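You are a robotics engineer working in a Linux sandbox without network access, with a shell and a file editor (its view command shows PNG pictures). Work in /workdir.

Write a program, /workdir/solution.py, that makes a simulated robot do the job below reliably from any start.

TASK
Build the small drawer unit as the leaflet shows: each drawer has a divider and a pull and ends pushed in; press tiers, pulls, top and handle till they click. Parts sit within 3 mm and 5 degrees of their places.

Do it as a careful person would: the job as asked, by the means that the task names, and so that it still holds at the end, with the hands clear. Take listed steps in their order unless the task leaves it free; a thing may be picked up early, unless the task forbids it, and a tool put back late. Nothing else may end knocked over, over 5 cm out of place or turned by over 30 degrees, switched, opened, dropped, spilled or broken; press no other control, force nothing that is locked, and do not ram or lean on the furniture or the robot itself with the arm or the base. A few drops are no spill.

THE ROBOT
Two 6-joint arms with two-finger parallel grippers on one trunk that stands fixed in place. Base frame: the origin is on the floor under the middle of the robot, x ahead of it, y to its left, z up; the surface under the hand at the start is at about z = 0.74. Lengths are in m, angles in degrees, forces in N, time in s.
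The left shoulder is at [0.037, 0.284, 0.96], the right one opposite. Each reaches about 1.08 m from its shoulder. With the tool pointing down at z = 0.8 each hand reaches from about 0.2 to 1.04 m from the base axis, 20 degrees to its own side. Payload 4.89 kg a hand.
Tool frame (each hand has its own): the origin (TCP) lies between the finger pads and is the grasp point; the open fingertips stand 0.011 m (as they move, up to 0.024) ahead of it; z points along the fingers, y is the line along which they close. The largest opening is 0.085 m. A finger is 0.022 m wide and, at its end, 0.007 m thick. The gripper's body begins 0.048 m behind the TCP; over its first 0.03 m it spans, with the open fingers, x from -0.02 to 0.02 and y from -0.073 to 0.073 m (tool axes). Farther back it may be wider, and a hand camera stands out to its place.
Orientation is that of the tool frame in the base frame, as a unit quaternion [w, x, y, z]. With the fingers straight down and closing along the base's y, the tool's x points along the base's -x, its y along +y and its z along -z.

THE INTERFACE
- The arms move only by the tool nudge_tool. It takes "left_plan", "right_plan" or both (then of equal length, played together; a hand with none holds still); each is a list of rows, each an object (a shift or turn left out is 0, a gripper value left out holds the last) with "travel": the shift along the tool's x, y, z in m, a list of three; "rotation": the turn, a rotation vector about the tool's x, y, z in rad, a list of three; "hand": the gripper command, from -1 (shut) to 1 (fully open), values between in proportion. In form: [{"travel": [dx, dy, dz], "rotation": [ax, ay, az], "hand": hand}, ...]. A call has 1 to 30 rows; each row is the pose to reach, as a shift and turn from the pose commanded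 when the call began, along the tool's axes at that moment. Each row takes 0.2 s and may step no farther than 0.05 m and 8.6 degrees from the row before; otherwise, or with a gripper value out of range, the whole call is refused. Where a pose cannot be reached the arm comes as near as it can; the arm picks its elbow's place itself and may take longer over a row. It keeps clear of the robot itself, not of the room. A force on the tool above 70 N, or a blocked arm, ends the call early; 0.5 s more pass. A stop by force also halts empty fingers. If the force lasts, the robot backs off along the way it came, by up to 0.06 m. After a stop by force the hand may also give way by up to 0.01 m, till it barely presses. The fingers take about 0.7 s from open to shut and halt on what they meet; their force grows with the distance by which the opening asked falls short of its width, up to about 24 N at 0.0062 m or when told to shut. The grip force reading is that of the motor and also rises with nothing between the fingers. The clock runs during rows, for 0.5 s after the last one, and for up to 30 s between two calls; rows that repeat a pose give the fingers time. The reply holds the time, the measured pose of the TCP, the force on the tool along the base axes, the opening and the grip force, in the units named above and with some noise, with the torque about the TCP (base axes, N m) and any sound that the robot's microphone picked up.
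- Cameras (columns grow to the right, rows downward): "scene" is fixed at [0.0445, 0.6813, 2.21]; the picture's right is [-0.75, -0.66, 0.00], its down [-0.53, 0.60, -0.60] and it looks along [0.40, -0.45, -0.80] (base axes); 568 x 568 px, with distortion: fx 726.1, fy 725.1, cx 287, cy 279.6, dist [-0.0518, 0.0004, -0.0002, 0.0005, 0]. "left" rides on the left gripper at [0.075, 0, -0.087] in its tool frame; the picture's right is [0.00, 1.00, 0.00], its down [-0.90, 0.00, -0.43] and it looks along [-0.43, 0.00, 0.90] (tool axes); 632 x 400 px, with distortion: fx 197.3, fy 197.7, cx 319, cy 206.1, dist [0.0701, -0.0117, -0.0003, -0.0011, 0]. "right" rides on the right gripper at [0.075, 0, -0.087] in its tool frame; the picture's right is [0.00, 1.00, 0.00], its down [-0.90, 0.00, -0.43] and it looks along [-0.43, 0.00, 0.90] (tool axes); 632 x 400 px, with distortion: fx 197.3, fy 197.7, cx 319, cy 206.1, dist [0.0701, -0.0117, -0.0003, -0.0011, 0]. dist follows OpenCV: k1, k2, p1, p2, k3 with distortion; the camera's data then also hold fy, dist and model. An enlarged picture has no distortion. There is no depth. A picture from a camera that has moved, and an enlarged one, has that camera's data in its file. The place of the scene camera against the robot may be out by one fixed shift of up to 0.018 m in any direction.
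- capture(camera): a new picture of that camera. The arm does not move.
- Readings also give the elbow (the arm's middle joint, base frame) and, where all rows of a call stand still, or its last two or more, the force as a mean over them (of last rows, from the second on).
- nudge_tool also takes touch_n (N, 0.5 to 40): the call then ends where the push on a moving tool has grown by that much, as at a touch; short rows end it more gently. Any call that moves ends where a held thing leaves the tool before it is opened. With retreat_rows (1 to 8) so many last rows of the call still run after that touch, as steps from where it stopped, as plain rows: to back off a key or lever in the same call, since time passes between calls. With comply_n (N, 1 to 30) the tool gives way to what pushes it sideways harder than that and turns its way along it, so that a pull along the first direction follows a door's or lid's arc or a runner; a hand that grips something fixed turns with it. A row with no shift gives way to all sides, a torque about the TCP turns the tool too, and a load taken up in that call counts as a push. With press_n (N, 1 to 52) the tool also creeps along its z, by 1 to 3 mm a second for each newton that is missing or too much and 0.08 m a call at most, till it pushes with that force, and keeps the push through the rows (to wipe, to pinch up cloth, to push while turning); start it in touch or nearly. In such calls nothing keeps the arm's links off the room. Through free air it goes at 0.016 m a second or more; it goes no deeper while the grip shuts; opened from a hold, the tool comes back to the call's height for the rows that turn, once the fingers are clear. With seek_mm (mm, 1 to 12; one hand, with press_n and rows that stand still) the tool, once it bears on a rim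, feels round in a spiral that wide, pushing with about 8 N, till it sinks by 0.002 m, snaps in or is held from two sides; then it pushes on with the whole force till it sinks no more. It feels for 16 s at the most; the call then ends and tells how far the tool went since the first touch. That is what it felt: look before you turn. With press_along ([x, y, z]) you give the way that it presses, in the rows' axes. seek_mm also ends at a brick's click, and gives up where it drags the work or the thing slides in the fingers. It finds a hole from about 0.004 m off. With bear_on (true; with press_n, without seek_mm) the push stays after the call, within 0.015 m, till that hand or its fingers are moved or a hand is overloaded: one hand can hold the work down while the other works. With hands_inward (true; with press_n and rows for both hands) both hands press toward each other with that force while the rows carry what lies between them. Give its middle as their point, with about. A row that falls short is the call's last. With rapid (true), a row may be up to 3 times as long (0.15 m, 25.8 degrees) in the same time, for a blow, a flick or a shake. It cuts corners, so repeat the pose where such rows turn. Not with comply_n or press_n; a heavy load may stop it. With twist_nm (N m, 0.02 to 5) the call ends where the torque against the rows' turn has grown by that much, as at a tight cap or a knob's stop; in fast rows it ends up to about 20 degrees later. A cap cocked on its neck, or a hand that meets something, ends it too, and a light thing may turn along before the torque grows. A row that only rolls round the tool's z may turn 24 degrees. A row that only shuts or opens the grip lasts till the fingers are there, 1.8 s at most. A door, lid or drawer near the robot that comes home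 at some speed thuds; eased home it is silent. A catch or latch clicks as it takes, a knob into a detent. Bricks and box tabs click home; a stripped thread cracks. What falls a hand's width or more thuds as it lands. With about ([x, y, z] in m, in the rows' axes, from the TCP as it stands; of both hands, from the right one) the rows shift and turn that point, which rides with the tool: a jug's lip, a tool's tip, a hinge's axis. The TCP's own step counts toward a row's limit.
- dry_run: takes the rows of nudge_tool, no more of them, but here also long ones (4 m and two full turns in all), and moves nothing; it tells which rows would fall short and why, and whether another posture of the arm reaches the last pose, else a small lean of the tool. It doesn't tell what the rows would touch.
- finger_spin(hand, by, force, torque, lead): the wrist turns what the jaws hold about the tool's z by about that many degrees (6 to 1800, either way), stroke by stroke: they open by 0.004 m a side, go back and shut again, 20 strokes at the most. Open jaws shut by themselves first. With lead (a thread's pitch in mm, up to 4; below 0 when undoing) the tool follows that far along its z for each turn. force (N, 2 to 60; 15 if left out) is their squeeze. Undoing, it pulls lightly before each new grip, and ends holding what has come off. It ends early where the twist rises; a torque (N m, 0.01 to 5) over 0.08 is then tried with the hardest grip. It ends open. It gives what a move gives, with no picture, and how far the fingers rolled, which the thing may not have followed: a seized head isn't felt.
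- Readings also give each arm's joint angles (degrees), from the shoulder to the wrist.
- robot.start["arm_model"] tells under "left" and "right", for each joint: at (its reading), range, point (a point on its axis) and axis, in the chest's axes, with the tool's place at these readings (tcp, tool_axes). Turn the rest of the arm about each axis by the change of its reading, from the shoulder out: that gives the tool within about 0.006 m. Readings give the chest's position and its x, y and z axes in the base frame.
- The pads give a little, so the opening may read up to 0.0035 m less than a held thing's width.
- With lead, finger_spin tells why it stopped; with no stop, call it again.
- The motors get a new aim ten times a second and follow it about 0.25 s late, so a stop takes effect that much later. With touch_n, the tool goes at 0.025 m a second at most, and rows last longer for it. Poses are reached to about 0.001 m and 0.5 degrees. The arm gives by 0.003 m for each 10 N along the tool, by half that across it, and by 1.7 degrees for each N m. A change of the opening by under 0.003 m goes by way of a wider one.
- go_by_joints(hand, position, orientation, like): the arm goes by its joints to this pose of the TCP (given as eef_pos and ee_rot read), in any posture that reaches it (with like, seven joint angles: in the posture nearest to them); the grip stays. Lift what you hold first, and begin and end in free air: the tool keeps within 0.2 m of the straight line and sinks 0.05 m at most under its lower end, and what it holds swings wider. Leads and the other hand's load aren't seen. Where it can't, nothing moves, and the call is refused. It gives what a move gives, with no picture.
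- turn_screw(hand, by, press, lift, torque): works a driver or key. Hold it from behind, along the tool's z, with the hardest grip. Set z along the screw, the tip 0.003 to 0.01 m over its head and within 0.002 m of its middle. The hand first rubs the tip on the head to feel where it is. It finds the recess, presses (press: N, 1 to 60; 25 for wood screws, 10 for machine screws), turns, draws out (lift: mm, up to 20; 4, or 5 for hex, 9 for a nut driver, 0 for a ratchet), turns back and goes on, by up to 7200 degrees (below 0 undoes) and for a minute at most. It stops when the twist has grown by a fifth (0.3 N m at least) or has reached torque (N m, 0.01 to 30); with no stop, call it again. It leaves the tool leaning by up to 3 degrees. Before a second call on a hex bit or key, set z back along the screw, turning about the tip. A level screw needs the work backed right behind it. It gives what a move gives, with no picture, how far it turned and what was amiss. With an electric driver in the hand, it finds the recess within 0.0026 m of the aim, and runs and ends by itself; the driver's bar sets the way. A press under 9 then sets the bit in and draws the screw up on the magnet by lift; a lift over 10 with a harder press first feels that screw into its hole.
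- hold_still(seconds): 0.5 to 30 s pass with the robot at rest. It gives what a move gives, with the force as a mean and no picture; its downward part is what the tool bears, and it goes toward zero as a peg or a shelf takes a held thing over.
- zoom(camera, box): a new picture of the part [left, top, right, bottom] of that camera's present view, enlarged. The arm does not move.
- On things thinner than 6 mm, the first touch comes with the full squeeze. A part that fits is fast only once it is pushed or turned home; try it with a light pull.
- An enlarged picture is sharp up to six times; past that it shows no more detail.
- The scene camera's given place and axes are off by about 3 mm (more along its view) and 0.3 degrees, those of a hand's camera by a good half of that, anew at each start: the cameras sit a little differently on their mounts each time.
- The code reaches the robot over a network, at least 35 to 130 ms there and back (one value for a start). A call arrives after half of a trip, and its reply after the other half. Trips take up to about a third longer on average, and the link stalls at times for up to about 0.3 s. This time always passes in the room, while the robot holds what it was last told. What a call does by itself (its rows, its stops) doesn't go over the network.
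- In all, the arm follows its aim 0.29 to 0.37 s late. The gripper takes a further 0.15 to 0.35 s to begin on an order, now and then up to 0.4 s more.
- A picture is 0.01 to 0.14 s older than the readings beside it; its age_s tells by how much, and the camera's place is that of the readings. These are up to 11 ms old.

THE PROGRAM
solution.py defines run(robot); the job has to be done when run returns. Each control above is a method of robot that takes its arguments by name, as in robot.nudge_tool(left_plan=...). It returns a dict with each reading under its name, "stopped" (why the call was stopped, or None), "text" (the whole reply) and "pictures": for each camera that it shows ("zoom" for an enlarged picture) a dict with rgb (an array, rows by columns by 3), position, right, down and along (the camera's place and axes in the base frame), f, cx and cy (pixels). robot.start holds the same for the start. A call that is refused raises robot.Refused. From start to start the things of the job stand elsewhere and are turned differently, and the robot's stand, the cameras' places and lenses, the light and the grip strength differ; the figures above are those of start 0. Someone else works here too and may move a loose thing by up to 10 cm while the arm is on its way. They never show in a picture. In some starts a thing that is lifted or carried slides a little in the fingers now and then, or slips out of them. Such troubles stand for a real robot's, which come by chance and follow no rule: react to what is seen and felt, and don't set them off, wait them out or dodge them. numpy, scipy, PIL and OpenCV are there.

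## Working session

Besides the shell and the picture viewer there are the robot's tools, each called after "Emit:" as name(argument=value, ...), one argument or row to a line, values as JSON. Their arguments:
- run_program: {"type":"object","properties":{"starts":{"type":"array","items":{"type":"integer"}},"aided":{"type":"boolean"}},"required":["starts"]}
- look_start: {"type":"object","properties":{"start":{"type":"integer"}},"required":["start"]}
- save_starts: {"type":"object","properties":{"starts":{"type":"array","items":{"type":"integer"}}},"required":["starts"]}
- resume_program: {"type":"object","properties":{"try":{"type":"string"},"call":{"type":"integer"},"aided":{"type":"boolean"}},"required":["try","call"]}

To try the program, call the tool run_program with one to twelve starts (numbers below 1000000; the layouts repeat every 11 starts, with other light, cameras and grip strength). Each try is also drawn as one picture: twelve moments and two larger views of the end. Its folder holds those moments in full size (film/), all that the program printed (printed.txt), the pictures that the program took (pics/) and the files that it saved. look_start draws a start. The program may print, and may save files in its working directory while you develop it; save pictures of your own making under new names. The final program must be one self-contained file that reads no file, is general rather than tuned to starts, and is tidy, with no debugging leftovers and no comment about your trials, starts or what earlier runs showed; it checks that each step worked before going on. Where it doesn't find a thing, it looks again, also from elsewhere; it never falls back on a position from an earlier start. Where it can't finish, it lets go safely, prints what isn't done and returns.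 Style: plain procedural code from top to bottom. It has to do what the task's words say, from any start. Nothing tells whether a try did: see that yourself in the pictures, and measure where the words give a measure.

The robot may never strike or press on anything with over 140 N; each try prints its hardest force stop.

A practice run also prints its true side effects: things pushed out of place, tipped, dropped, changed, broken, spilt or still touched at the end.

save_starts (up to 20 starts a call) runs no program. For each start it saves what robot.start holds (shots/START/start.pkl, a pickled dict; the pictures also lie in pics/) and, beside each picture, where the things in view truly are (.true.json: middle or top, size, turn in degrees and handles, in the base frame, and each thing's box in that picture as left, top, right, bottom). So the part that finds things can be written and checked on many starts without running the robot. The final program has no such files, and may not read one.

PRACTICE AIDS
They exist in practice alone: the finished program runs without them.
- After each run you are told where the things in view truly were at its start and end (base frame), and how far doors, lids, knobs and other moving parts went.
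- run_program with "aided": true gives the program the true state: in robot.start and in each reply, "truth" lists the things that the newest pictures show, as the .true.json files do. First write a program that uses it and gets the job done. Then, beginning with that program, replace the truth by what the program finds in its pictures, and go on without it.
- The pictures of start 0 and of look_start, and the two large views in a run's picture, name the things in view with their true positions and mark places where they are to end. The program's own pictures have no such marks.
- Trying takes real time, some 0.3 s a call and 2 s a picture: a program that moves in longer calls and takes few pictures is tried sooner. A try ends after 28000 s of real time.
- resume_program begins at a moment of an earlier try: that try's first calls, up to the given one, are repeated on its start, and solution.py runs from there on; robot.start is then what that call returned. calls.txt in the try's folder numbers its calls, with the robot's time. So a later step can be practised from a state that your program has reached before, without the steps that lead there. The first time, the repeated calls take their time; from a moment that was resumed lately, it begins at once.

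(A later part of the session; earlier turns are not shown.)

```bash
cd /workdir && cat dev/p2_see.py
```

```text
# ---------------------------------------------------------------- pictures

# Logarithms of red over green and of blue over green, less those of the table.
TINTS = {"table": (0.0, 0.0), "plain": (0.13, -0.1), "purple": (0.3, 0.5), "yellow": (0.34, -1.15),
         "teal": (-0.7, -0.14), "wood": (0.45, -0.6), "leaf": (-0.25, -0.9)}


PLAY=(0.25,0.0012); WIDTHS=(2.0,1.5,1.2,1.0,0.8,0.8); TRUST=0.4
def snap(hand, box):
    """An enlarged picture, with the state of the robot when it was taken."""
    reply = world["robot"].zoom(camera=hand, box=[int(round(side)) for side in box])
    listen(reply)
    return dict(reply["pictures"]["zoom"], hand=hand, tools={each: tool_at(each) for each in HANDS})


def camera_of(picture):
    return picture["tools"][picture["hand"]] @ pose(CAMERA_AT, CAMERA_AXES) @ screw(world["mount"][picture["hand"]])


def pixels(picture, points):
    seen = carry(inverse(camera_of(picture)), points)
    return seen[..., :2] / np.maximum(seen[..., 2:], MM) * picture["f"] + (picture["cx"], picture["cy"])


def in_frame(picture, spots):
    return ((spots > 2) & (spots < np.array(picture["rgb"].shape[1::-1]) - 3)).all(-1)


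def sample(image, spots):
    spots = np.clip(spots, -9, 9999).astype(np.float32)
    return cv2.remap(image, spots[..., 0], spots[..., 1], cv2.INTER_LINEAR, borderMode=cv2.BORDER_REPLICATE)


def shades(picture):
    if "shades" not in picture:
        picture["shades"] = np.log(cv2.GaussianBlur(picture["rgb"].astype(np.float32), (0, 0), 0.7) + 12)
    return picture["shades"]


def tints(picture):
    """Two colour ratios and the brightness of each pixel."""
    red, green, blue = cv2.split(np.log(cv2.GaussianBlur(picture["rgb"].astype(np.float32), (0, 0), 1.3) + 4))
    return np.dstack([red - green, blue - green, (red + green + blue) / 3])


def learn_table_tint(pictures):
    ground = table_grid(0.01, 0)[8:45, 15:95]
    for hand in HANDS:
        values = np.vstack([sample(tints(picture), pixels(picture, ground))[in_frame(picture, pixels(picture, ground))]
                            for picture in pictures if picture["hand"] == hand])
        counts, reds, blues = np.histogram2d(values[:, 0], values[:, 1], np.arange(-0.5, 0.5, 0.01))
        red, blue = np.unravel_index(ndimage.gaussian_filter(counts, 2).argmax(), counts.shape)
        world["tint"][hand] = np.median(values[np.hypot(values[:, 0] - reds[red], values[:, 1] - blues[blue]) < 0.04], 0)


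def colour_mask(picture, colour):
    if "masks" not in picture:
        values = tints(picture) - world["tint"][picture["hand"]].astype(np.float32)
        nearest = np.argmin([np.hypot(values[..., 0] - a, values[..., 1] - b) for a, b in TINTS.values()], axis=0)
        masks = {name: nearest == index for index, name in enumerate(TINTS)}
        black = masks["table"] & (values[..., 2] < -1.15)
        masks["table"] &= ~black
        light = values[..., 2] - cv2.blur(values[..., 2] * masks["table"], (99, 99)) / (
            cv2.blur(masks["table"].astype(np.float32), (99, 99)) + 0.02)
        masks["grey"] = black | masks["plain"] & (light < 0.15)
        masks["white"] = masks["plain"] & (light > -0.4)
        masks["yellow"] |= masks["wood"]
        masks["wood"] |= masks["grey"]
        picture["masks"] = masks
    return picture["masks"][colour].astype(np.float32)


def table_grid(step, height):
    x, y = np.meshgrid(np.arange(AREA[0], AREA[1], step), np.arange(AREA[2], AREA[3], step), indexing="ij")
    return np.dstack([x, y, np.full_like(x, world["table"] + height)])


# ------------------------------------------------------------ fitting edges

def behind(points, eye, frame, boxes, grow):
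    """Which points the boxes hide from the eye."""
    local = carry(inverse(frame), points).astype(np.float32)
    ray = carry(inverse(frame), eye).astype(np.float32) - local
    ray = 1 / np.where(np.abs(ray) < 1e-9, 1e-9, ray)
    first, last = np.zeros((len(boxes), len(points)), np.float32), np.ones((len(boxes), len(points)), np.float32)
    for axis in range(3):
        low = (boxes[:, 2 * axis, None] - grow - local[:, axis]) * ray[:, axis]
        high = (boxes[:, 2 * axis + 1, None] + grow - local[:, axis]) * ray[:, axis]
        first, last = np.maximum(first, np.minimum(low, high)), np.minimum(last, np.maximum(low, high))
    return (first < last).any(0)


def in_view(points, picture, parts, move):
    """Which points of the parts, moved so, a picture should show."""
    eye = camera_of(picture)[:3, 3]
    clear = in_frame(picture, pixels(picture, points))
    covers = [(move @ part["pose"], part["shape"]["boxes"], -0.06 * MM) for part in parts]
    covers += [(picture["tools"][holder_of(other)] @ other["grip"] if holder_of(other) else other["pose"],
                other["shape"]["boxes"], -0.06 * MM) for other in others_than(*parts)]
    covers += [(picture["tools"][hand], gripper_boxes(opening_of(hand))[:-1], 0.7 * MM) for hand in HANDS]
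    for frame, boxes, grow in covers:
        if not clear.any():
            break
        ray = eye - points[clear]
        share = np.clip(((frame[:3, 3] - points[clear]) * ray).sum(1) / (ray * ray).sum(1), 0, 1)
        if np.linalg.norm(points[clear] + share[:, None] * ray - frame[:3, 3], axis=1).min() < 0.16:
            clear[clear] = ~behind(points[clear], eye, frame, boxes, grow)
    return clear


def edge_samples(parts, move, picture, stride):
    """Edge points that a picture should show, their pixels, and the direction across the edge there."""
    eye = camera_of(picture)[:3, 3]
    points = np.vstack([carry(move @ part["pose"], part["shape"]["points"][::stride]) for part in parts])
    along = np.vstack([part["shape"]["along"][::stride] @ (move @ part["pose"])[:3, :3].T for part in parts])
    aside = np.cross(along, points - eye)
    width = np.linalg.norm(aside, axis=1) + 1e-9
    points += aside * (np.concatenate([part["shape"]["radius"][::stride] for part in parts]) / width)[:, None]
    keep = (width > 0.3 * np.linalg.norm(points - eye, axis=1)) & in_view(points, picture, parts, move)
    points, spots = points[keep], pixels(picture, points[keep])
    tangent = pixels(picture, points + MM * along[keep]) - spots
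    return points, spots, tangent[:, ::-1] * (1, -1) / (np.linalg.norm(tangent, axis=1, keepdims=True) + 1e-9)


def edge_peaks(picture, spots, across, reach):
    """The strength, 0 to 1, and the exact place of the edges met on a line through each spot."""
    steps = np.arange(-reach - 2, reach + 3)
    line = spots[:, None] + steps[None, :, None] * across[:, None]
    values = sum(sample(shades(picture), line + side * (across[:, None, ::-1] * (1, -1))) for side in (-1.5, 0, 1.5))
    slope = np.linalg.norm(values[:, 2:] - values[:, :-2], axis=2) / 3
    before, here, after = slope[:, :-2], slope[:, 1:-1], slope[:, 2:]
    strength = ((here > before) & (here >= after)) * here ** 3 / (here ** 3 + 0.075 ** 3)
    return strength, steps[2:-2] + np.clip(0.5 * (before - after) / (before - 2 * here + after - 1e-9), -0.5, 0.5)


def search_weights(slopes, strength, weights, spread):
    """Draws samples, ever closer together, for the move that lays most edge points on edges."""
    reach = strength.shape[1] // 2
    mean, root = np.zeros(len(weights)), spread * np.eye(len(weights))
    for _ in range(6):
        blur = max(0.8, 0.22 * np.sqrt(((slopes @ root) ** 2).sum(1).mean()))
        smooth = np.minimum(ndimage.gaussian_filter1d(strength, blur, axis=1) * 2.5 * blur, 1)
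        smooth[:, [0, -1]] = smooth.mean(1, keepdims=True)
        tries = mean + world["rng"].standard_normal((300, len(weights))) @ root.T
        columns = np.clip(tries @ slopes.T + reach + 0.5, 0, 2 * reach).astype(int)
        score = smooth[np.arange(len(slopes)), columns].mean(1) - 0.003 * ((weights + tries) ** 2).sum(1)
        best = tries[np.argsort(-score)[:24]]
        mean = best[:12].mean(0)
        root = np.linalg.cholesky(np.atleast_2d(np.cov(best.T)) + 0.08 * root @ root.T)
    return weights + mean


def settle_weights(slopes, strength, places, weights):
    """Least squares on the nearest edges. Returns the weights, and each point's edge and agreement."""
    step, rows = np.zeros(len(weights)), np.arange(len(slopes))
    for width in WIDTHS:
        pull = strength * np.exp(-0.5 * ((places - (slopes @ step)[:, None]) / width) ** 2)
        nearest = pull.argmax(1)
        trust = TRUST * pull[rows, nearest, None] * slopes
        step = np.linalg.solve(trust.T @ slopes + np.eye(len(weights)), trust.T @ places[rows, nearest] - weights)
    return weights + step, places[rows, nearest], pull[rows, nearest]


def colour_share(parts, move, pictures):
    found = []
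    for picture in pictures:
        for part in parts:
            points = carry(move @ part["pose"], part["shape"]["skin"])
            points = points[in_view(points, picture, parts, move)]
            if len(points):
                mask = cv2.dilate(colour_mask(picture, part["colour"]), np.ones((3, 3), np.uint8))
                found += list(sample(mask, pixels(picture, points)[None])[0])
    return float(np.mean(found)) if found else 0.0


def fit(parts, pictures, frame, spread, rough=False):
    """Moves the parts as one, by about spread (mm and degrees along frame's axes), onto their edges.

    Each picture may slide a little as well, since no camera's place is known exactly.
    Returns the move, the share of edge points that were met, the share of the
    right colour, and the pairs of points and pixels for each picture.
    """
    modes = np.diag(np.r_[np.array(spread[:3]) * MM, np.radians(spread[3:])])[:, np.flatnonzero(spread)]
    weights, slides = np.zeros(modes.shape[1]), np.zeros((len(pictures), 2))
    plays = [picture["f"] * (PLAY[0] * MM / apart(camera_of(picture), frame)[0] + PLAY[1]) for picture in pictures]

    def move_by(values):
        return frame @ screw(modes @ values) @ inverse(frame)

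    for search, stride in ((1.0, 5), (0, 3)) if rough else ((1.0, 3), (0.2, 2), (0, 1), (0, 1)):
        move = move_by(weights)
        nudges = [move_by(weights + 0.01 * unit) @ inverse(move) for unit in np.eye(len(weights))]
        seen, slopes = [], []
        for index, picture in enumerate(pictures):
            points, spots, across = edge_samples(parts, move, picture, stride)
            if len(points) > 3:
                seen.append((picture, points, spots + plays[index] * slides[index], across))
                slopes.append(np.c_[np.array([100 * ((pixels(picture, carry(nudge, points)) - spots) * across).sum(1) for nudge in nudges]).T,
                                    np.kron(np.eye(len(pictures))[index], plays[index] * across)])
        if sum(len(each[1]) for each in seen) * stride < 40:
            return {"move": np.eye(4), "edges": 0.0, "colour": 0.0, "quality": 0.0, "pairs": []}
        slopes = np.vstack(slopes)
        reach = int(min(90, 5 + 2.6 * search * np.sqrt((slopes ** 2).sum(1).mean())))
        peaks = [edge_peaks(picture, spots, across, reach) for picture, _, spots, across in seen]
        strength, places = (np.vstack(each) for each in zip(*peaks))
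        if search:
            weights = search_weights(slopes[:, :len(weights)], strength, weights, search)
        else:
            values, found, agreement = settle_weights(slopes, strength, places, np.r_[weights, slides.ravel()])
            weights, slides = values[:len(weights)], values[len(weights):].reshape(-1, 2)
    ends = np.cumsum([len(each[1]) for each in seen])[:-1]
    pairs = [(picture, carry(inverse(move), points)[met], (spots + offsets[:, None] * across)[met], across[met])
             for (picture, points, spots, across), offsets, met
             in zip(seen, np.split(found, ends), np.split(agreement > 0.35, ends))]
    move = move_by(weights)
    edges, colour = float(agreement.mean()), colour_share(parts, move, pictures)
    return {"move": move, "edges": edges, "colour": colour, "quality": edges * colour ** 2, "pairs": pairs}


def fit_standing(parts, pictures, shift, swing, rough=False):
    """A fit of parts that can only have slid and turned on what they stand on. The cameras may misjudge the height."""
    frame = upright(*centre_of(parts[0]), yaw_of(parts[0]["pose"]))
    result = fit(parts, pictures, frame, (*np.broadcast_to(shift, 2), 0 if rough else 0.4, 0, 0, swing), rough)
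    result["move"][2, 3] = 0
    return result


def is_sound(result, least=0.42):
    return result["edges"] > least and result["colour"] > 0.35


def follow(part, pictures):
    """Follows a standing part, and first its base, to where the pictures show it. Returns whether they do."""
    while part["fast"]:
        part = part["base"]
    if part["base"] is not None:
        follow(part["base"], pictures)
    running = part["kind"] == "drawer" and part["placed"]
    near, far = (((0.4, 1.5), 0.2), ((0.4, 8), 0.2)) if running else ((1.5, 1.2), (7, 6))
    group = with_riders(part, part["base"]["pose"] @ pose(part["seat"][:3, 3] * (0, 1, 1)) if running else part["pose"], True)
    result = fit_standing(group, pictures, *near)
    if result["edges"] < 0.52:
        wider = fit_standing(group, pictures, *far)
        result = wider if wider["edges"] > result["edges"] + 0.04 else result
    if not is_sound(result, 0.3 if running else 0.42):
        return False
    put(part, result["move"] @ group[0]["pose"])
    if part["base"] is not None:
        part["seat"] = inverse(part["base"]["pose"]) @ part["pose"]
    return True


# ------------------------------------------------------------ finding parts

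def colour_map(pictures, colour, height, step):
    """How surely each place on a level above the table shows a colour."""
    ground = table_grid(step, height)
    total, count = 0, 0
    for picture in pictures:
        spots = pixels(picture, ground)
        inside = in_frame(picture, spots)
        total, count = total + inside * sample(colour_mask(picture, colour), spots), count + inside
    return (total / np.maximum(count, 1)).astype(np.float32) ** 2


def map_value(field, points, *levels):
    """What a map of the table, one cell each MAP_STEP, holds under the points."""
    cells = np.round((points[..., :2] - (AREA[0], AREA[2])) / MAP_STEP).astype(int)
    return field[(np.clip(cells[..., 0], 0, field.shape[0] - 1), np.clip(cells[..., 1], 0, field.shape[1] - 1), *levels)]


def table_margin(points):
    return map_value(world["margin"], points)


def outline_table(pictures):
    """Maps how far each place lies inside the table's edges."""
    bare = (colour_map(pictures, "table", 0, MAP_STEP) > 0.2).astype(np.uint8)
    top = np.zeros_like(bare)
    cv2.fillConvexPoly(top, cv2.convexHull(cv2.findNonZero(cv2.morphologyEx(bare, cv2.MORPH_OPEN, np.ones((5, 5))))), 1)
    world["margin"] = MAP_STEP * (ndimage.distance_transform_edt(top) - ndimage.distance_transform_edt(1 - top))


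def map_obstacles(pictures):
    """Maps the room left around all that is neither table nor part, level by level."""
    masks = []
    for picture in pictures:
        mask = colour_mask(picture, "table")
        for part in others_than(*world["held"].values()):
            corners = carry(part["pose"], widened(part["shape"], 0.004))
            cv2.fillConvexPoly(mask, cv2.convexHull(np.round(pixels(picture, corners)).astype(np.int32)), 1.0)
        masks.append(cv2.erode(cv2.morphologyEx(cv2.medianBlur(mask, 5), cv2.MORPH_OPEN, np.ones((9, 9))), np.ones((3, 3))))
    filled, levels = world["margin"] > 0.012, []
    for height in np.arange(0, MAP_HEIGHT, MAP_STEP):
        ground = table_grid(MAP_STEP, height)
        for picture, mask in zip(pictures, masks):
            spots = pixels(picture, ground)
            filled = filled & ~(in_frame(picture, spots) & (sample(mask, spots) > 0.5))
        filled = ndimage.binary_opening(filled, np.ones((2, 2)))
        levels.append(filled)
    world["room"] = MAP_STEP * ndimage.distance_transform_edt(~np.dstack(levels)).astype(np.float32)


def resting_pose(shape, axes, level):
    """The pose in which a part with these axes stands on a level, its middle over the origin."""
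    middle = axes @ shape["middle"]
    return pose((-middle[0], -middle[1], level - (shape["corners"] @ axes[2]).min()), axes)


def proposals(part, pictures, axes, level, near, count):
    """Poses at which the part's widest section covers its colour best."""
    step = 0.002 if part["kind"] in ("pull", "divider", "handle") else 0.004
    rest = resting_pose(part["shape"], axes, level)
    ticks = np.arange(-0.1, 0.1001, step) if step > 0.003 else np.arange(-0.056, 0.0561, step)
    plane = np.stack(np.meshgrid(ticks, ticks, [0.0], indexing="ij"), -1).reshape(-1, 3)
    heights = carry(rest, part["shape"]["boxes"].reshape(-1, 3, 2).mean(2))[:, 2]
    sections = [box_distance(carry(inverse(rest), plane + z * UP), part["shape"]["boxes"]) < step / 2 for z in heights]
    widest = int(np.argmax(np.sum(sections, axis=1)))
    section = sections[widest].reshape(len(ticks), -1).astype(np.float32)
    ring = cv2.dilate(section, np.ones((7, 7), np.uint8)) - cv2.dilate(section, np.ones((3, 3), np.uint8))
    kernel = section / section.sum() - 0.5 * ring / ring.sum()
    colours = colour_map(pictures, part["colour"], heights[widest] - world["table"], step)
    ground = table_grid(step, 0)
    allowed = np.linalg.norm(ground[..., :2] - near[0][:2], axis=2) < near[1]
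    colours *= table_margin(ground) > -0.01
    allowed &= table_margin(ground) > 0
    for other in others_than(part):
        if other["kind"] != "rack" and not holder_of(other):
            corners = (carry(other["pose"], other["shape"]["corners"])[:, 1::-1] - ground[0, 0, 1::-1]) / step
            cv2.fillConvexPoly(colours, cv2.convexHull(np.round(corners).astype(np.int32)), 0.0)
    yaws = np.arange(0, 180 if part["kind"] in SYMMETRIC else 360, 10)
    pivot = (len(ticks) // 2,) * 2
    scores = np.array([allowed * cv2.filter2D(colours, -1, cv2.warpAffine(
        kernel, cv2.getRotationMatrix2D(pivot, float(yaw), 1), kernel.shape), borderType=cv2.BORDER_CONSTANT) for yaw in yaws])
    found = []
    while len(found) < count and scores.max() > 0.3:
        k, i, j = np.unravel_index(scores.argmax(), scores.shape)
        found.append(upright(*ground[i, j, :2], 0, yaws[k]) @ rest)
        scores[np.arange(k - 3, k + 4) % len(yaws), max(0, i - 8):i + 9, max(0, j - 8):j + 9] = 0
    return found


def best_pose(part, pictures, poses):
    """Of the given poses, each fitted, the one that suits the pictures best, and its quality."""
    def fitted(place, shift, swing, rough):
        result = fit_standing(with_riders(part, place), pictures, shift, swing, rough)
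        return result["move"] @ place, result["quality"]

    if not poses:
        return None, 0.0
    swing = 15 if part["kind"] == "pull" else 6
    ranked = sorted((fitted(place, 5, swing, True) for place in poses), key=lambda each: -each[1])
    best = ranked[0][0]
    rivals = [place for place, _ in ranked[:3]]
    if part["kind"] in ("tier", "drawer", "rack"):
        centre = carry(best, part["shape"]["middle"])
        rivals.append(pose(centre, turn(UP, 180)) @ pose(-centre) @ best)
    return max((fitted(place, 2, 3, False) for place in rivals), key=lambda each: each[1])


def look(hand, parts, border=0.012):
    """An enlarged picture of the parts, where they are thought to be."""
    lens, tool = world["lens"][hand], tool_at(hand)
    corners = np.vstack([carry(part["pose"], widened(part["shape"], border)) for part in parts])
    seen = carry(inverse(tool @ pose(CAMERA_AT, CAMERA_AXES)), corners)
    spots = seen[:, :2] / np.maximum(seen[:, 2:], 0.02) * lens["f"] + (lens["cx"], lens["cy"])
    whole = np.array(lens["rgb"].shape[1::-1])
    low, high = np.clip(spots.min(0), 0, whole), np.clip(spots.max(0), 0, whole)
    size = whole * np.clip(((high - low) / whole).max(), 0.2, 1)
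    corner = np.clip((low + high - size) / 2, 0, whole - size)
    return snap(hand, np.r_[corner, corner + size])


def calibrate(pictures):
    """Finds how the cameras really sit on the hands, and the table's height, from parts seen from many sides."""
    parts = [part for part in world["parts"] if part["kind"] in ("tier", "drawer", "tray") and part["pose"] is not None]
    units = np.r_[[2 * MM] * 3, [np.radians(0.2)] * 3]

    def moves(values):
        world["mount"] = {hand: units * values[6 * k:6 * k + 6] for k, hand in enumerate(HANDS)}
        return [pose(centre_of(part) + MM * np.r_[x, y, values[12]], turn(UP, yaw)) @ pose(-centre_of(part))
                for part, (x, y, yaw) in zip(parts, values[13:].reshape(-1, 3))]

    def misfit(values, pairs):
        tried = moves(values)
        return np.concatenate([values[:12], 0.1 * values[12:]] + [
            ((pixels(picture, carry(tried[index], points[::3])) - spots[::3]) * across[::3]).sum(1)
            for index, (picture, points, spots, across) in pairs])

    for shift in (3.0, 1.0):
        pairs = []
        for index, part in enumerate(parts):
            for picture in pictures:
                result = fit_standing([part], [picture], shift, shift / 3)
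                if result["edges"] > 0.4 and len(result["pairs"][0][1]) > 150:
                    pairs.append((index, result["pairs"][0]))
        guess = np.r_[world["mount"]["left"] / units, world["mount"]["right"] / units, np.zeros(1 + 3 * len(parts))]
        values = least_squares(misfit, guess, loss="soft_l1", f_scale=0.4, max_nfev=12, args=(pairs,)).x
        for part, move in zip(parts, moves(values)):
            part["pose"] = move @ part["pose"]
        world["table"] += values[12] * MM
```

```bash
cd /workdir && cat dev/p3_move.py dev/p4_find.py
```

```text
# ------------------------------------------------------------ keeping clear

@functools.lru_cache(maxsize=None)
def gripper_skin(millimetres):
    """Points on the gripper at an opening, and the extra room that each of them needs."""
    boxes = gripper_boxes(millimetres * MM)
    is_tip = np.isin(np.arange(len(boxes)), (0, 1, 2, 5, 6, 7))
    tips, rest = box_skin(boxes[is_tip], 0.006), box_skin(boxes[~is_tip], 0.016)
    return np.vstack([tips, rest]), np.r_[np.zeros(len(tips)), np.full(len(rest), 0.005)]


def gap_to_parts(points, parts, within=0.03):
    gaps = np.full(len(points), within)
    for part in parts:
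        local = carry(inverse(part["pose"]), points)
        near = ((local > part["shape"]["low"] - within) & (local < part["shape"]["high"] + within)).all(1)
        if near.any():
            gaps[near] = np.minimum(gaps[near], box_distance(local[near], part["shape"]["boxes"]))
    return gaps


def gap_to_room(points):
    """The distance from what stands on the table and is no part."""
    heights = points[:, 2] - world["table"]
    levels = np.clip(heights / MAP_STEP, 0, world["room"].shape[2] - 1).astype(int)
    return np.hypot(map_value(world["room"], points, levels), np.maximum(0, heights - MAP_HEIGHT)) - 0.008


def arm_balls(hand, tool):
    """The arm and its hand as balls: their middles and radii."""
    joints = posture(hand, tool)[2]
    links = [np.linspace(a, b, count) for a, b, count in zip(joints, joints[1:], (8, 3, 3, 3))]
    radii = np.r_[[0.05] * 8, [0.06] * 6, [0.045] * 3, 0.075, 0.035, 0.04]
    return np.vstack(links + [carry(tool, [(0, 0, -0.07), (0, 0, -0.005), (0.082, 0, -0.106)])]), radii


def clearance(tool, opening, parts, load=None):
    """How near the hand, its wrist and its load come to the table, the room and the given parts."""
    points, extra = gripper_skin(round(opening / MM))
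    if load is not None:
        points = np.vstack([points, carry(load["grip"], load["shape"]["skin"])])
        extra = np.r_[extra, np.zeros(len(points) - len(extra))]
    points = carry(tool, points)
    gaps = np.minimum(np.minimum(points[:, 2] - world["table"], gap_to_room(points)), gap_to_parts(points, parts))
    wrist = carry(tool, [(0, 0, -0.16), (0, 0, -0.2), (0, 0, -0.25)])
    return min((gaps - extra).min(), gap_to_room(wrist).min() - 0.05, gap_to_parts(wrist, parts, 0.1).min() - 0.05)


def gap_between_arms(hand, tool, other_tool):
    balls = []
    for each, frame in ((hand, tool), (OTHER[hand], other_tool)):
        middles, radii = arm_balls(each, frame)
        load = world["held"][each]
        if load is not None:
            skin = carry(frame @ load["grip"], load["shape"]["skin"][::7])
            middles, radii = np.vstack([middles, skin]), np.r_[radii, np.full(len(skin), 0.01)]
        balls.append((middles, radii))
    (first, first_radii), (second, second_radii) = balls
    return (np.linalg.norm(first[:, None] - second, axis=2) - first_radii[:, None] - second_radii).min()


def strain(hand, tool):
    """A cost that rises toward the arm's limits, and is endless beyond them."""
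    spare, roll, _ = posture(hand, tool)
    cost = np.maximum(0, 0.04 - spare) / 0.02 + np.maximum(0, np.abs(roll) - 100) / 100
    return np.where((spare < LEAST_SPARE) | (spare > 0.5) | (np.abs(roll) > 165), np.inf, cost)


# ------------------------------------------------------------------ routes

def lean_and_yaw(tool):
    """A tool's turn as a lean, a rotation vector that is level, after a yaw."""
    axis = np.cross(-UP, tool[:3, 2])
    lean = axis / (np.linalg.norm(axis) + 1e-12) * np.arccos(np.clip(-tool[2, 2], -1, 1))
    return lean, yaw_of(Rotation.from_rotvec(-lean).as_matrix() @ tool[:3, :3] @ DOWN)


def swing(hand, start, goal):
    """Rows along a straight line, with the wrist rolling the way that keeps it inside its range."""
    (start_lean, start_yaw), (goal_lean, goal_yaw) = lean_and_yaw(start), lean_and_yaw(goal)
    options = []
    for yaw in wrapped(goal_yaw - start_yaw) + np.array([0, -360, 360]):
        angle = np.hypot(yaw, np.degrees(np.linalg.norm(goal_lean - start_lean)))
        count = int(max(np.ceil(apart(start, goal)[0] / 0.04), np.ceil(angle / 7.5), 1))
        path = [pose(start[:3, 3] + share * (goal[:3, 3] - start[:3, 3]),
                     Rotation.from_rotvec(start_lean + share * (goal_lean - start_lean)).as_matrix()
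                     @ tool_axes(start_yaw + share * yaw)) for share in np.arange(1, count + 1) / count]
        options.append((np.abs(np.diff([posture(hand, tool)[1] for tool in [start] + path])).max() > 180, abs(yaw), path))
        if not options[-1][0]:
            break
    return min(options, key=lambda option: option[:2])[2]


def within_reach(hand, tool):
    out = np.r_[tool[:2, 3] - world["arms"][hand]["base"][:2], 0]
    return shifted(tool, out / np.linalg.norm(out) * min(0, 1.1 * (posture(hand, tool)[0] - 0.9 * LEAST_SPARE)))


def route(hand, goal, opening):
    """The lowest path up, across and down to the goal that keeps clear of everything, or None."""
    start, load = world["aim"][hand], world["held"][hand]
    parts = others_than(load)
    needs = [min(0.012, clearance(end, opening, parts, load) - 0.002) for end in (start, goal)]
    lowest = min(start[2, 3], goal[2, 3])
    for height in (lowest, *(max(start[2, 3], goal[2, 3]) + np.array([0, 0.025, 0.05, 0.08, 0.12, 0.17, 0.23]))):
        tops = [within_reach(hand, shifted(end, max(0, height - end[2, 3]) * UP)) for end in (start, goal)]
        legs = [straight(start, tops[0]), [within_reach(hand, tool) for tool in swing(hand, *tops)], straight(tops[1], goal)]
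        path, last = [], start
        for tool in sum(legs, []):
            if apart(last, tool)[0] > 0.2 * MM or apart(last, tool)[1] > 0.05:
                path += straight(last, tool, 0.048, 8.3)
                last = tool
        checks = [start] + path
        checks = checks[1:] + [between(a, b, 0.5) for a, b in zip(checks, checks[1:])]
        if all(clearance(tool, opening, parts, load) >= min(
                need + 0.3 * np.linalg.norm((tool - end)[:2, 3]) + 0.002 * max(0, apart(tool, end)[1] - 2)
                for need, end in zip(needs + [0.012], (start, goal, tool))) for tool in checks):
            return path[:-1] + [between(([start] + path)[-2], goal, 0.8), goal] if path else [goal]
    return None


def resting_tool(hand):
    return pose((0.6, 0.4 * SIDE[hand], world["table"] + 0.32), tool_axes(0))


def travel(hand, goal, opening=None):
    """Takes a hand to a pose in free air; the other hand gives way first if it has to."""
    other = OTHER[hand]
    path = route(hand, goal, max(opening_of(hand), opening or 0))
    if path is None:
        raise RuntimeError("no free way for the %s hand" % hand)
    if min(gap_between_arms(hand, tool, world["aim"][other]) for tool in path) < 0.03:
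        retreat = route(other, resting_tool(other), opening_of(other))
        if retreat is None or play({other: retreat}):
            raise RuntimeError("the %s hand could not give way" % other)
    stopped = play({hand: path}, opening)
    if stopped:
        raise RuntimeError("the %s hand was stopped on its way: %s" % (hand, stopped))


def watch(hand, parts):
    """Takes a hand's camera to where it sees the parts well, clear of the other hand."""
    point = np.mean([centre_of(part) for part in parts], axis=0)
    other = OTHER[hand]
    lens = {"hand": hand, "f": 200.0, "cx": 316, "cy": 200, "rgb": np.zeros((400, 632))}
    options = []
    for distance, tilt, yaw in itertools.product((0.31, 0.36, 0.42), (25, 0), range(0, 360, 30)):
        tool = viewing_pose(point, yaw, tilt, distance)
        if (np.isinf(strain(hand, tool)) or gap_between_arms(hand, tool, world["aim"][other]) < 0.05
                or clearance(tool, opening_of(hand), others_than()) < 0.015):
            continue
        view = dict(lens, tools={hand: tool, other: tool_at(other)})
        shares = [len(edge_samples([part], np.eye(4), view, 4)[0]) * 4 / len(part["shape"]["points"]) for part in parts]
        shift, angle = apart(world["aim"][hand], tool)
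        options.append((0.3 * shift + 0.001 * angle + 0.2 * strain(hand, tool) - 0.004 * tilt + 2 * distance
                        - 0.3 * np.log(np.array(shares) + 0.02).mean(), tool))
    if options:
        travel(hand, min(options, key=lambda option: option[0])[1])


# ------------------------------------------------------------------ grasps

def pinch_sites(kind):
    """Where fingertips may close on an upright part: their middle in mm, the axis they close along, the width, a cost."""
    sites = {
        "tier": [((side * 47.5, y, 18), 0, 3, abs(y) / 30) for side in (-1, 1) for y in (4, -16, 24)]
        + [((x, 63.5, 18), 1, 3, 0.3 + abs(x) / 30) for x in (0, -20, 20)],
        "drawer": [((x, -61.8, 7), 1, 2.4, abs(x) / 30) for x in (0, -24, 24)]
        + [((x, 61.8, 10), 1, 2.4, 1 + abs(x) / 30) for x in (0, -20, 20)]
        + [((side * 43.8, y, 10), 0, 2.4, abs(y) / 30) for side in (-1, 1) for y in (-10, -30, 34)],
        "pull": [((0, 0, 3), 1, 24, 0), ((0, -9.5, 3), 0, 13.3, 2), ((0, 7, 3), 0, 31.8, 1)],
        "divider": [((x, 0, 14), 1, 2.9, abs(x) / 15) for x in (0, -12, 12, -22, 22)],
        "tray": [((x, side * 63.5, 5), 1, 3, abs(x) / 30) for side in (-1, 1) for x in (0, -20, 20)]
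        + [((side * 47.5, y, 5), 0, 3, abs(y) / 40) for side in (-1, 1) for y in (-22, 22)],
        "handle": [((0, 0, 19), 0, 71.4, 0)] + [((x, 0, 27), 1, 10.6, 3 + abs(x) / 15) for x in (0, -12, 12)]}
    return sites[kind]


@functools.lru_cache(maxsize=None)
def grasps_of(kind):
    """The tool poses, in the part's frame, at which the fingers fit round a pinch site."""
    grasps = []
    for point, axis, width, cost in pinch_sites(kind):
        opening = min(FULL_OPENING, (width + 11) * MM)
        for yaw in (0, 180):
            for tilt in range(-60, 61, 5):
                axes = tool_axes(yaw + (90 if axis == 0 else 0), tilt)
                tip = np.array(point) * MM + UP * 0.009 * abs(np.sin(np.radians(tilt)))
                tool = pose(tip - axes[:, 2] * tip_ahead(width * MM), axes)
                points, extra = gripper_skin(round(opening / MM))
                if (box_distance(carry(tool, points), SHAPES[kind]["boxes"]) - extra / 2).min() > 0.0012:
                    grasps.append({"tool": tool, "width": width * MM, "opening": opening, "tilt": abs(tilt),
                                   "cost": cost + abs(tilt) / 12})
    return grasps


def lifted(part, place, tool):
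    """The tool straight above, with its fingertips over the part at that place and over all loose parts."""
    top = max(carry(place, part["shape"]["corners"])[:, 2].max() + 0.012, world["table"] + 0.068)
    return shifted(tool, UP * max(0.02, top - carry(tool, gripper_skin(20)[0])[:, 2].min()))


def fingers_fit(part, place, grasp, parts):
    """Whether the open hand gets down to its grasp on a part at that place, and up again."""
    tool = place @ grasp["tool"]
    top = lifted(part, place, tool)
    return all(clearance(between(tool, top, share), grasp["opening"], parts) > 0.0018 for share in (0, 0.3, 0.6, 1))


def plan_move(part, places, steepest=60, on_the_way=np.eye(4), extra=0.0):
    """The best hand, grasp and place for taking a part to one of the places, or None."""
    hands, grasps = HANDS, [grasp for grasp in grasps_of(part["kind"]) if grasp["tilt"] <= steepest]
    if holder_of(part):
        hands, grasps = [holder_of(part)], [dict(part["grasp"], tool=inverse(part["grip"]))]
    tools = np.array([grasp["tool"] for grasp in grasps])
    picks, puts = part["pose"] @ tools, np.array(places)[:, None] @ tools
    hovers = (np.array(places) @ on_the_way)[:, None] @ tools
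    swings = np.arccos(np.clip(((picks[..., :3, :3] * puts[..., :3, :3]).sum((-1, -2)) - 1) / 2, -1, 1))
    costs = np.array([np.array([grasp["cost"] for grasp in grasps]) + np.reshape(extra, (-1, 1)) + swings / 7
                      + np.maximum(strain(hand, picks), strain(hand, shifted(picks, 0.07 * UP)))
                      + np.maximum(strain(hand, puts), strain(hand, shifted(hovers, 0.06 * UP)))
                      + 2 * np.maximum(0, -SIDE[hand] * picks[:, 1, 3]) for hand in hands])
    parts, can_pick, tests = others_than(part), {}, 0
    for index in np.argsort(costs, axis=None):
        h, p, g = np.unravel_index(index, costs.shape)
        if np.isinf(costs[h, p, g]) or tests > 600:
            break
        if g not in can_pick:
            can_pick[g] = holder_of(part) or fingers_fit(part, part["pose"], grasps[g], parts)
        if can_pick[g]:
            tests += 1
            if all(fingers_fit(part, place, grasps[g], parts) for place in (places[p], places[p] @ on_the_way)):
                return {"hand": hands[h], "grasp": grasps[g], "place": places[p], "cost": costs[h, p, g]}
    return None
# -------------------------------------------------------------- the survey

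# Stops of both hands: x, the left and the right y, height, yaw and tilt.
SURVEYS = (
    [(0.775, 0.36, -0.16, 0.28, 0, 0), (0.895, 0.36, -0.16, 0.28, 0, 15),
     (0.895, 0.1, -0.42, 0.28, 0, 15), (0.775, 0.1, -0.42, 0.28, 0, 0)],
    [(0.72, 0.05, -0.52, 0.27, -30, 0), (0.88, 0.2, -0.52, 0.27, 0, 20),
     (0.86, 0.24, -0.29, 0.27, -60, 0), (0.72, 0.24, -0.29, 0.27, 60, 0)])
CLOSE_VIEWS = [(0.76, 0.2, -0.26, 0.16, -115, 0), (0.78, 0.2, -0.26, 0.17, 0, 10), (0.76, 0.22, -0.28, 0.16, 115, 0)]


def list_parts():
    for colour in ("grey", "yellow", "purple"):
        new_part(colour + " tier", "tier", colour)
    new_part("top tray", "tray", "white")
    for kind, colour in (("drawer", "white"), ("pull", "teal")):
        for number in (1, 2, 3):
            new_part("%s %d" % (kind, number), kind, colour)
    rack = new_part("rack", "rack", "wood")
    for slot in range(3):
        mount(new_part("divider %d" % (slot + 1), "divider", "grey"), rack, pose((0, 0.035 * slot, 0.006)))
    new_part("handle", "handle", "grey")


def overview(stops):
    """Both hands take a picture at each stop."""
    pictures = []
    for x, left_y, right_y, height, yaw, tilt in stops:
        paths = {hand: swing(hand, world["aim"][hand], pose((x, y, world["table"] + height), tool_axes(yaw * SIDE[hand], tilt)))
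                 for hand, y in zip(HANDS, (left_y, right_y))}
        if play({hand: path + path[-1:] for hand, path in paths.items()}):
            raise RuntimeError("the hands were stopped during the survey")
        for hand in HANDS:
            lens = world["lens"][hand]
            pictures.append(snap(hand, (lens["cx"] - 190, 0, lens["cx"] + 190, 240)))
    return pictures


def find(part, pictures, last):
    """Looks for an upright part, with all that rests on it; last is where it was, or None."""
    rack, anywhere = named("rack"), ((0.9, 0.0), 1.0)
    poses = [last] if last is not None and all(
        apart(last, other["pose"])[0] > 0.015 for other in others_than(part) if other["kind"] == part["kind"]) else []
    if part["placed"]:
        top = max((copy for copy in with_riders(part, np.eye(4)) if copy["kind"] in ("tier", "drawer", "tray")),
                  key=lambda copy: copy["pose"][2, 3])
        poses += [place @ inverse(top["pose"]) for place in
                  proposals(top, pictures, np.eye(3), world["table"] + top["pose"][2, 3], (last[:3, 3], 0.15), 8)]
    elif part["kind"] == "handle" and rack["pose"] is not None:
        holes = rack["pose"] @ pose((0, 0.107, 0.007))
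        poses += [holes] + proposals(part, pictures, np.eye(3), world["table"] + 0.016, (holes[:3, 3], 0.06), 8)
    else:
        poses += proposals(part, pictures, np.eye(3), world["table"], anywhere, 12)
    place, quality = best_pose(part, pictures, poses)
    if quality > 0.2:
        put(part, place)


def survey():
    """Finds every part anew, looking from more places if one is missing."""
    loose = [part for part in mounted_on(None) if not holder_of(part)]
    last = {part["name"]: part["pose"] for part in loose}
    pictures = []
    for stops in SURVEYS:
        pictures += overview(stops)
        if not world["tint"]:
            learn_table_tint(pictures)
            outline_table(pictures)
        for part in loose:
            put(part, None)
        for part in loose:
            find(part, pictures, last[part["name"]])
        if all(part["pose"] is not None for part in loose):
            break
    for part in loose:
        if part["pose"] is None and part["placed"]:
            put(part, last[part["name"]])
    return pictures
```

```bash
cd /workdir && cat dev/p5_job.py
```

```text
# ------------------------------------------------------- picking and putting

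def refit_in_hand(hand, pictures):
    """Finds how the held part really sits in the fingers."""
    part, tool = world["held"][hand], tool_at(hand)
    pads = tool @ pose(0.014 * UP)
    result = fit([part], pictures, pads, (1.2, 0.3, 1.2, 1, 2.5, 0.7))
    if result["edges"] < 0.55:
        result = max(result, fit([part], pictures, pads, (5, 0.4, 5, 2, 10, 1.5)), key=lambda each: each["edges"])
    if not is_sound(result):
        raise RuntimeError("the %s is not seen in the fingers" % part["name"])
    part["pose"] = result["move"] @ part["pose"]
    part["grip"] = inverse(tool) @ part["pose"]


def guide(hand, places, step=0.003, **options):
    """Takes the held part through the places."""
    path = [world["aim"][hand]]
    for place in places:
        path += straight(path[-1], place @ inverse(world["held"][hand]["grip"]), step, 700 * step)
    return play({hand: path[1:]}, **options)


def pick_up(part, plan):
    hand, grasp, thought = plan["hand"], plan["grasp"], part["pose"]
    travel(hand, lifted(part, thought, thought @ grasp["tool"]), grasp["opening"])
    if not follow(part, [look(hand, [part], 0.02)]):
        raise RuntimeError("the %s is not where it was" % part["name"])
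    distance, angle = apart(thought, part["pose"])
    if distance > 0.006 or angle > 5:
        raise RuntimeError("the %s has been moved" % part["name"])
    tool = part["pose"] @ grasp["tool"]
    top = lifted(part, part["pose"], tool)
    if play({hand: straight(world["aim"][hand], top) + straight(top, tool, 0.005)}, touch_n=5):
        raise RuntimeError("the fingers met something on their way to the %s" % part["name"])
    set_fingers(hand, 0)
    if not max(0.0007, grasp["width"] - 0.0045) < opening_of(hand) < grasp["width"] + 0.003:
        set_fingers(hand, grasp["opening"])
        raise RuntimeError("the fingers did not close on the %s" % part["name"])
    part.update(base=None, grip=inverse(grasp["tool"]), grasp=grasp)
    world["held"][hand] = part
    low = carry(part["pose"], part["shape"]["corners"])[:, 2].min()
    clear = shifted(tool, UP * 0.016)
    if play({hand: straight(tool, clear, 0.004) + straight(clear, shifted(tool, UP * max(0.045, world["table"] + 0.066 - low)), 0.02)}):
        raise RuntimeError("the %s could not be lifted" % part["name"])


def let_go(hand):
    part = world["held"][hand]
    if np.linalg.norm(force_on(hand)) > 2.5:
        go(hand, tool_at(hand), 0.004)
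    world["held"][hand] = None
    set_fingers(hand, part["grasp"]["opening"])
    if go(hand, lifted(part, part["pose"], world["aim"][hand]), 0.01):
        raise RuntimeError("the hand could not draw back from the %s" % part["name"])


def set_down(part, place):
    hand = holder_of(part)
    travel(hand, shifted(place, 0.066 * UP) @ inverse(part["grip"]))
    refit_in_hand(hand, [look(hand, [part])])
    guide(hand, [shifted(place, 0.062 * UP)], 0.01)
    guide(hand, [shifted(place, -0.004 * UP)], 0.004, touch_n=3)
    if abs(part["pose"][2, 3] - place[2, 3]) > 0.006:
        raise RuntimeError("the %s met something above the table" % part["name"])
    let_go(hand)
    part["pose"] = place
    if not follow(part, [look(hand, [part])]):
        raise RuntimeError("the %s does not stand where it was put" % part["name"])


# ------------------------------------------------------------ making room

def outline(shape, place, border=0.0):
    return cv2.convexHull(carry(place, widened(shape, border))[:, :2].astype(np.float32))


def overlap(first, second):
    return cv2.intersectConvexConvex(first, second)[0] > 1e-7


def site_outline(site):
    """The unit's ground, with the room in front that the first drawer needs."""
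    return cv2.convexHull(carry(site, [(x, y, 0) for x in (-0.07, 0.07) for y in (-0.125, 0.077)])[:, :2].astype(np.float32))


def free_places(part, keep_out):
    """Places on the table where the part may stand, by how little they cost."""
    shape, taken = part["shape"], [outline(other["shape"], other["pose"]) for other in others_than(part)]
    grid = table_grid(0.015, 0).reshape(-1, 3)
    reach = np.min([np.linalg.norm(grid[:, :2] - world["arms"][hand]["base"][:2], axis=1) for hand in HANDS], axis=0)
    half = (shape["high"] - shape["low"])[:2].min() / 2
    good = (table_margin(grid) > half + 0.025) & (gap_to_room(grid + 0.01 * UP) > half + 0.01) & (reach < 1.04)
    good &= gap_to_parts(grid + 0.002 * UP, others_than(part), 0.1) > half + 0.012
    options = []
    for point, radius in zip(grid[good], reach[good]):
        for yaw in range(0, 360, 30):
            place = upright(*point, yaw)
            corners = carry(place, shape["corners"])
            rim = outline(shape, place, 0.014)
            if (table_margin(corners).min() > 0.02 and gap_to_room(corners).min() > 0.012
                    and not any(overlap(rim, other) for other in taken + keep_out)):
                crowding = sum(overlap(outline(shape, place, border), other) for border in (0.025, 0.04) for other in taken + keep_out)
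                options.append((25 * max(0, radius - 0.84) + 3 * np.linalg.norm(point - part["pose"][:3, 3]) + 0.25 * crowding
                                + 20 * max(0, 0.06 - table_margin(corners).min())
                                + abs(wrapped(yaw - yaw_of(part["pose"]))) / 300, place))
    return sorted(options, key=lambda option: option[0])


def park(part, keep_out, then=lambda moved: True):
    """Moves a part to a free place on the table, one at which then(part) holds."""
    options, hand = free_places(part, keep_out), holder_of(part)
    for _ in range(12):
        best = options[:400]
        plan = plan_move(part, [place for _, place in best], extra=[2 * cost for cost, _ in best]) if best else None
        if plan is None:
            options = options[400:]
        elif then(dict(part, pose=plan["place"])):
            if not hand:
                pick_up(part, plan)
            return set_down(part, plan["place"])
        else:
            options = [(cost, place) for cost, place in options
                       if apart(place, plan["place"])[0] > 0.04 or apart(place, plan["place"])[1] > 45]
    raise RuntimeError("there is no place for the %s" % part["name"])


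def in_the_way(site):
    return [part for part in others_than(named("grey tier"), *world["held"].values())
            if not part["placed"] and part["kind"] != "rack" and part["base"] is None
            and overlap(outline(part["shape"], part["pose"]), site_outline(site))]


def choose_site():
    """Where to build: near both arms, away from the table's edge, with few parts in the way."""
    rack, options = named("rack"), []
    for x in np.arange(0.66, 0.851, 0.01):
        for y in np.arange(-0.12, 0.121, 0.01):
            site = upright(x, y, world["table"], -90)
            corners = carry(site, SHAPES["tier"]["corners"])
            far = max(np.linalg.norm(site[:2, 3] - world["arms"][hand]["base"][:2]) for hand in HANDS)
            margin = table_margin(corners).min()
            if (margin > 0.03 and far < 0.89 and gap_to_room(corners).min() > 0.02
                    and (rack["pose"] is None or not overlap(outline(rack["shape"], rack["pose"], 0.02), site_outline(site)))):
                options.append((len(in_the_way(site)) + 20 * max(0, far - 0.81) + 20 * max(0, 0.08 - margin), site))
    if not options:
        raise RuntimeError("there is no room to build")
    return min(options, key=lambda option: option[0])[1]
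```

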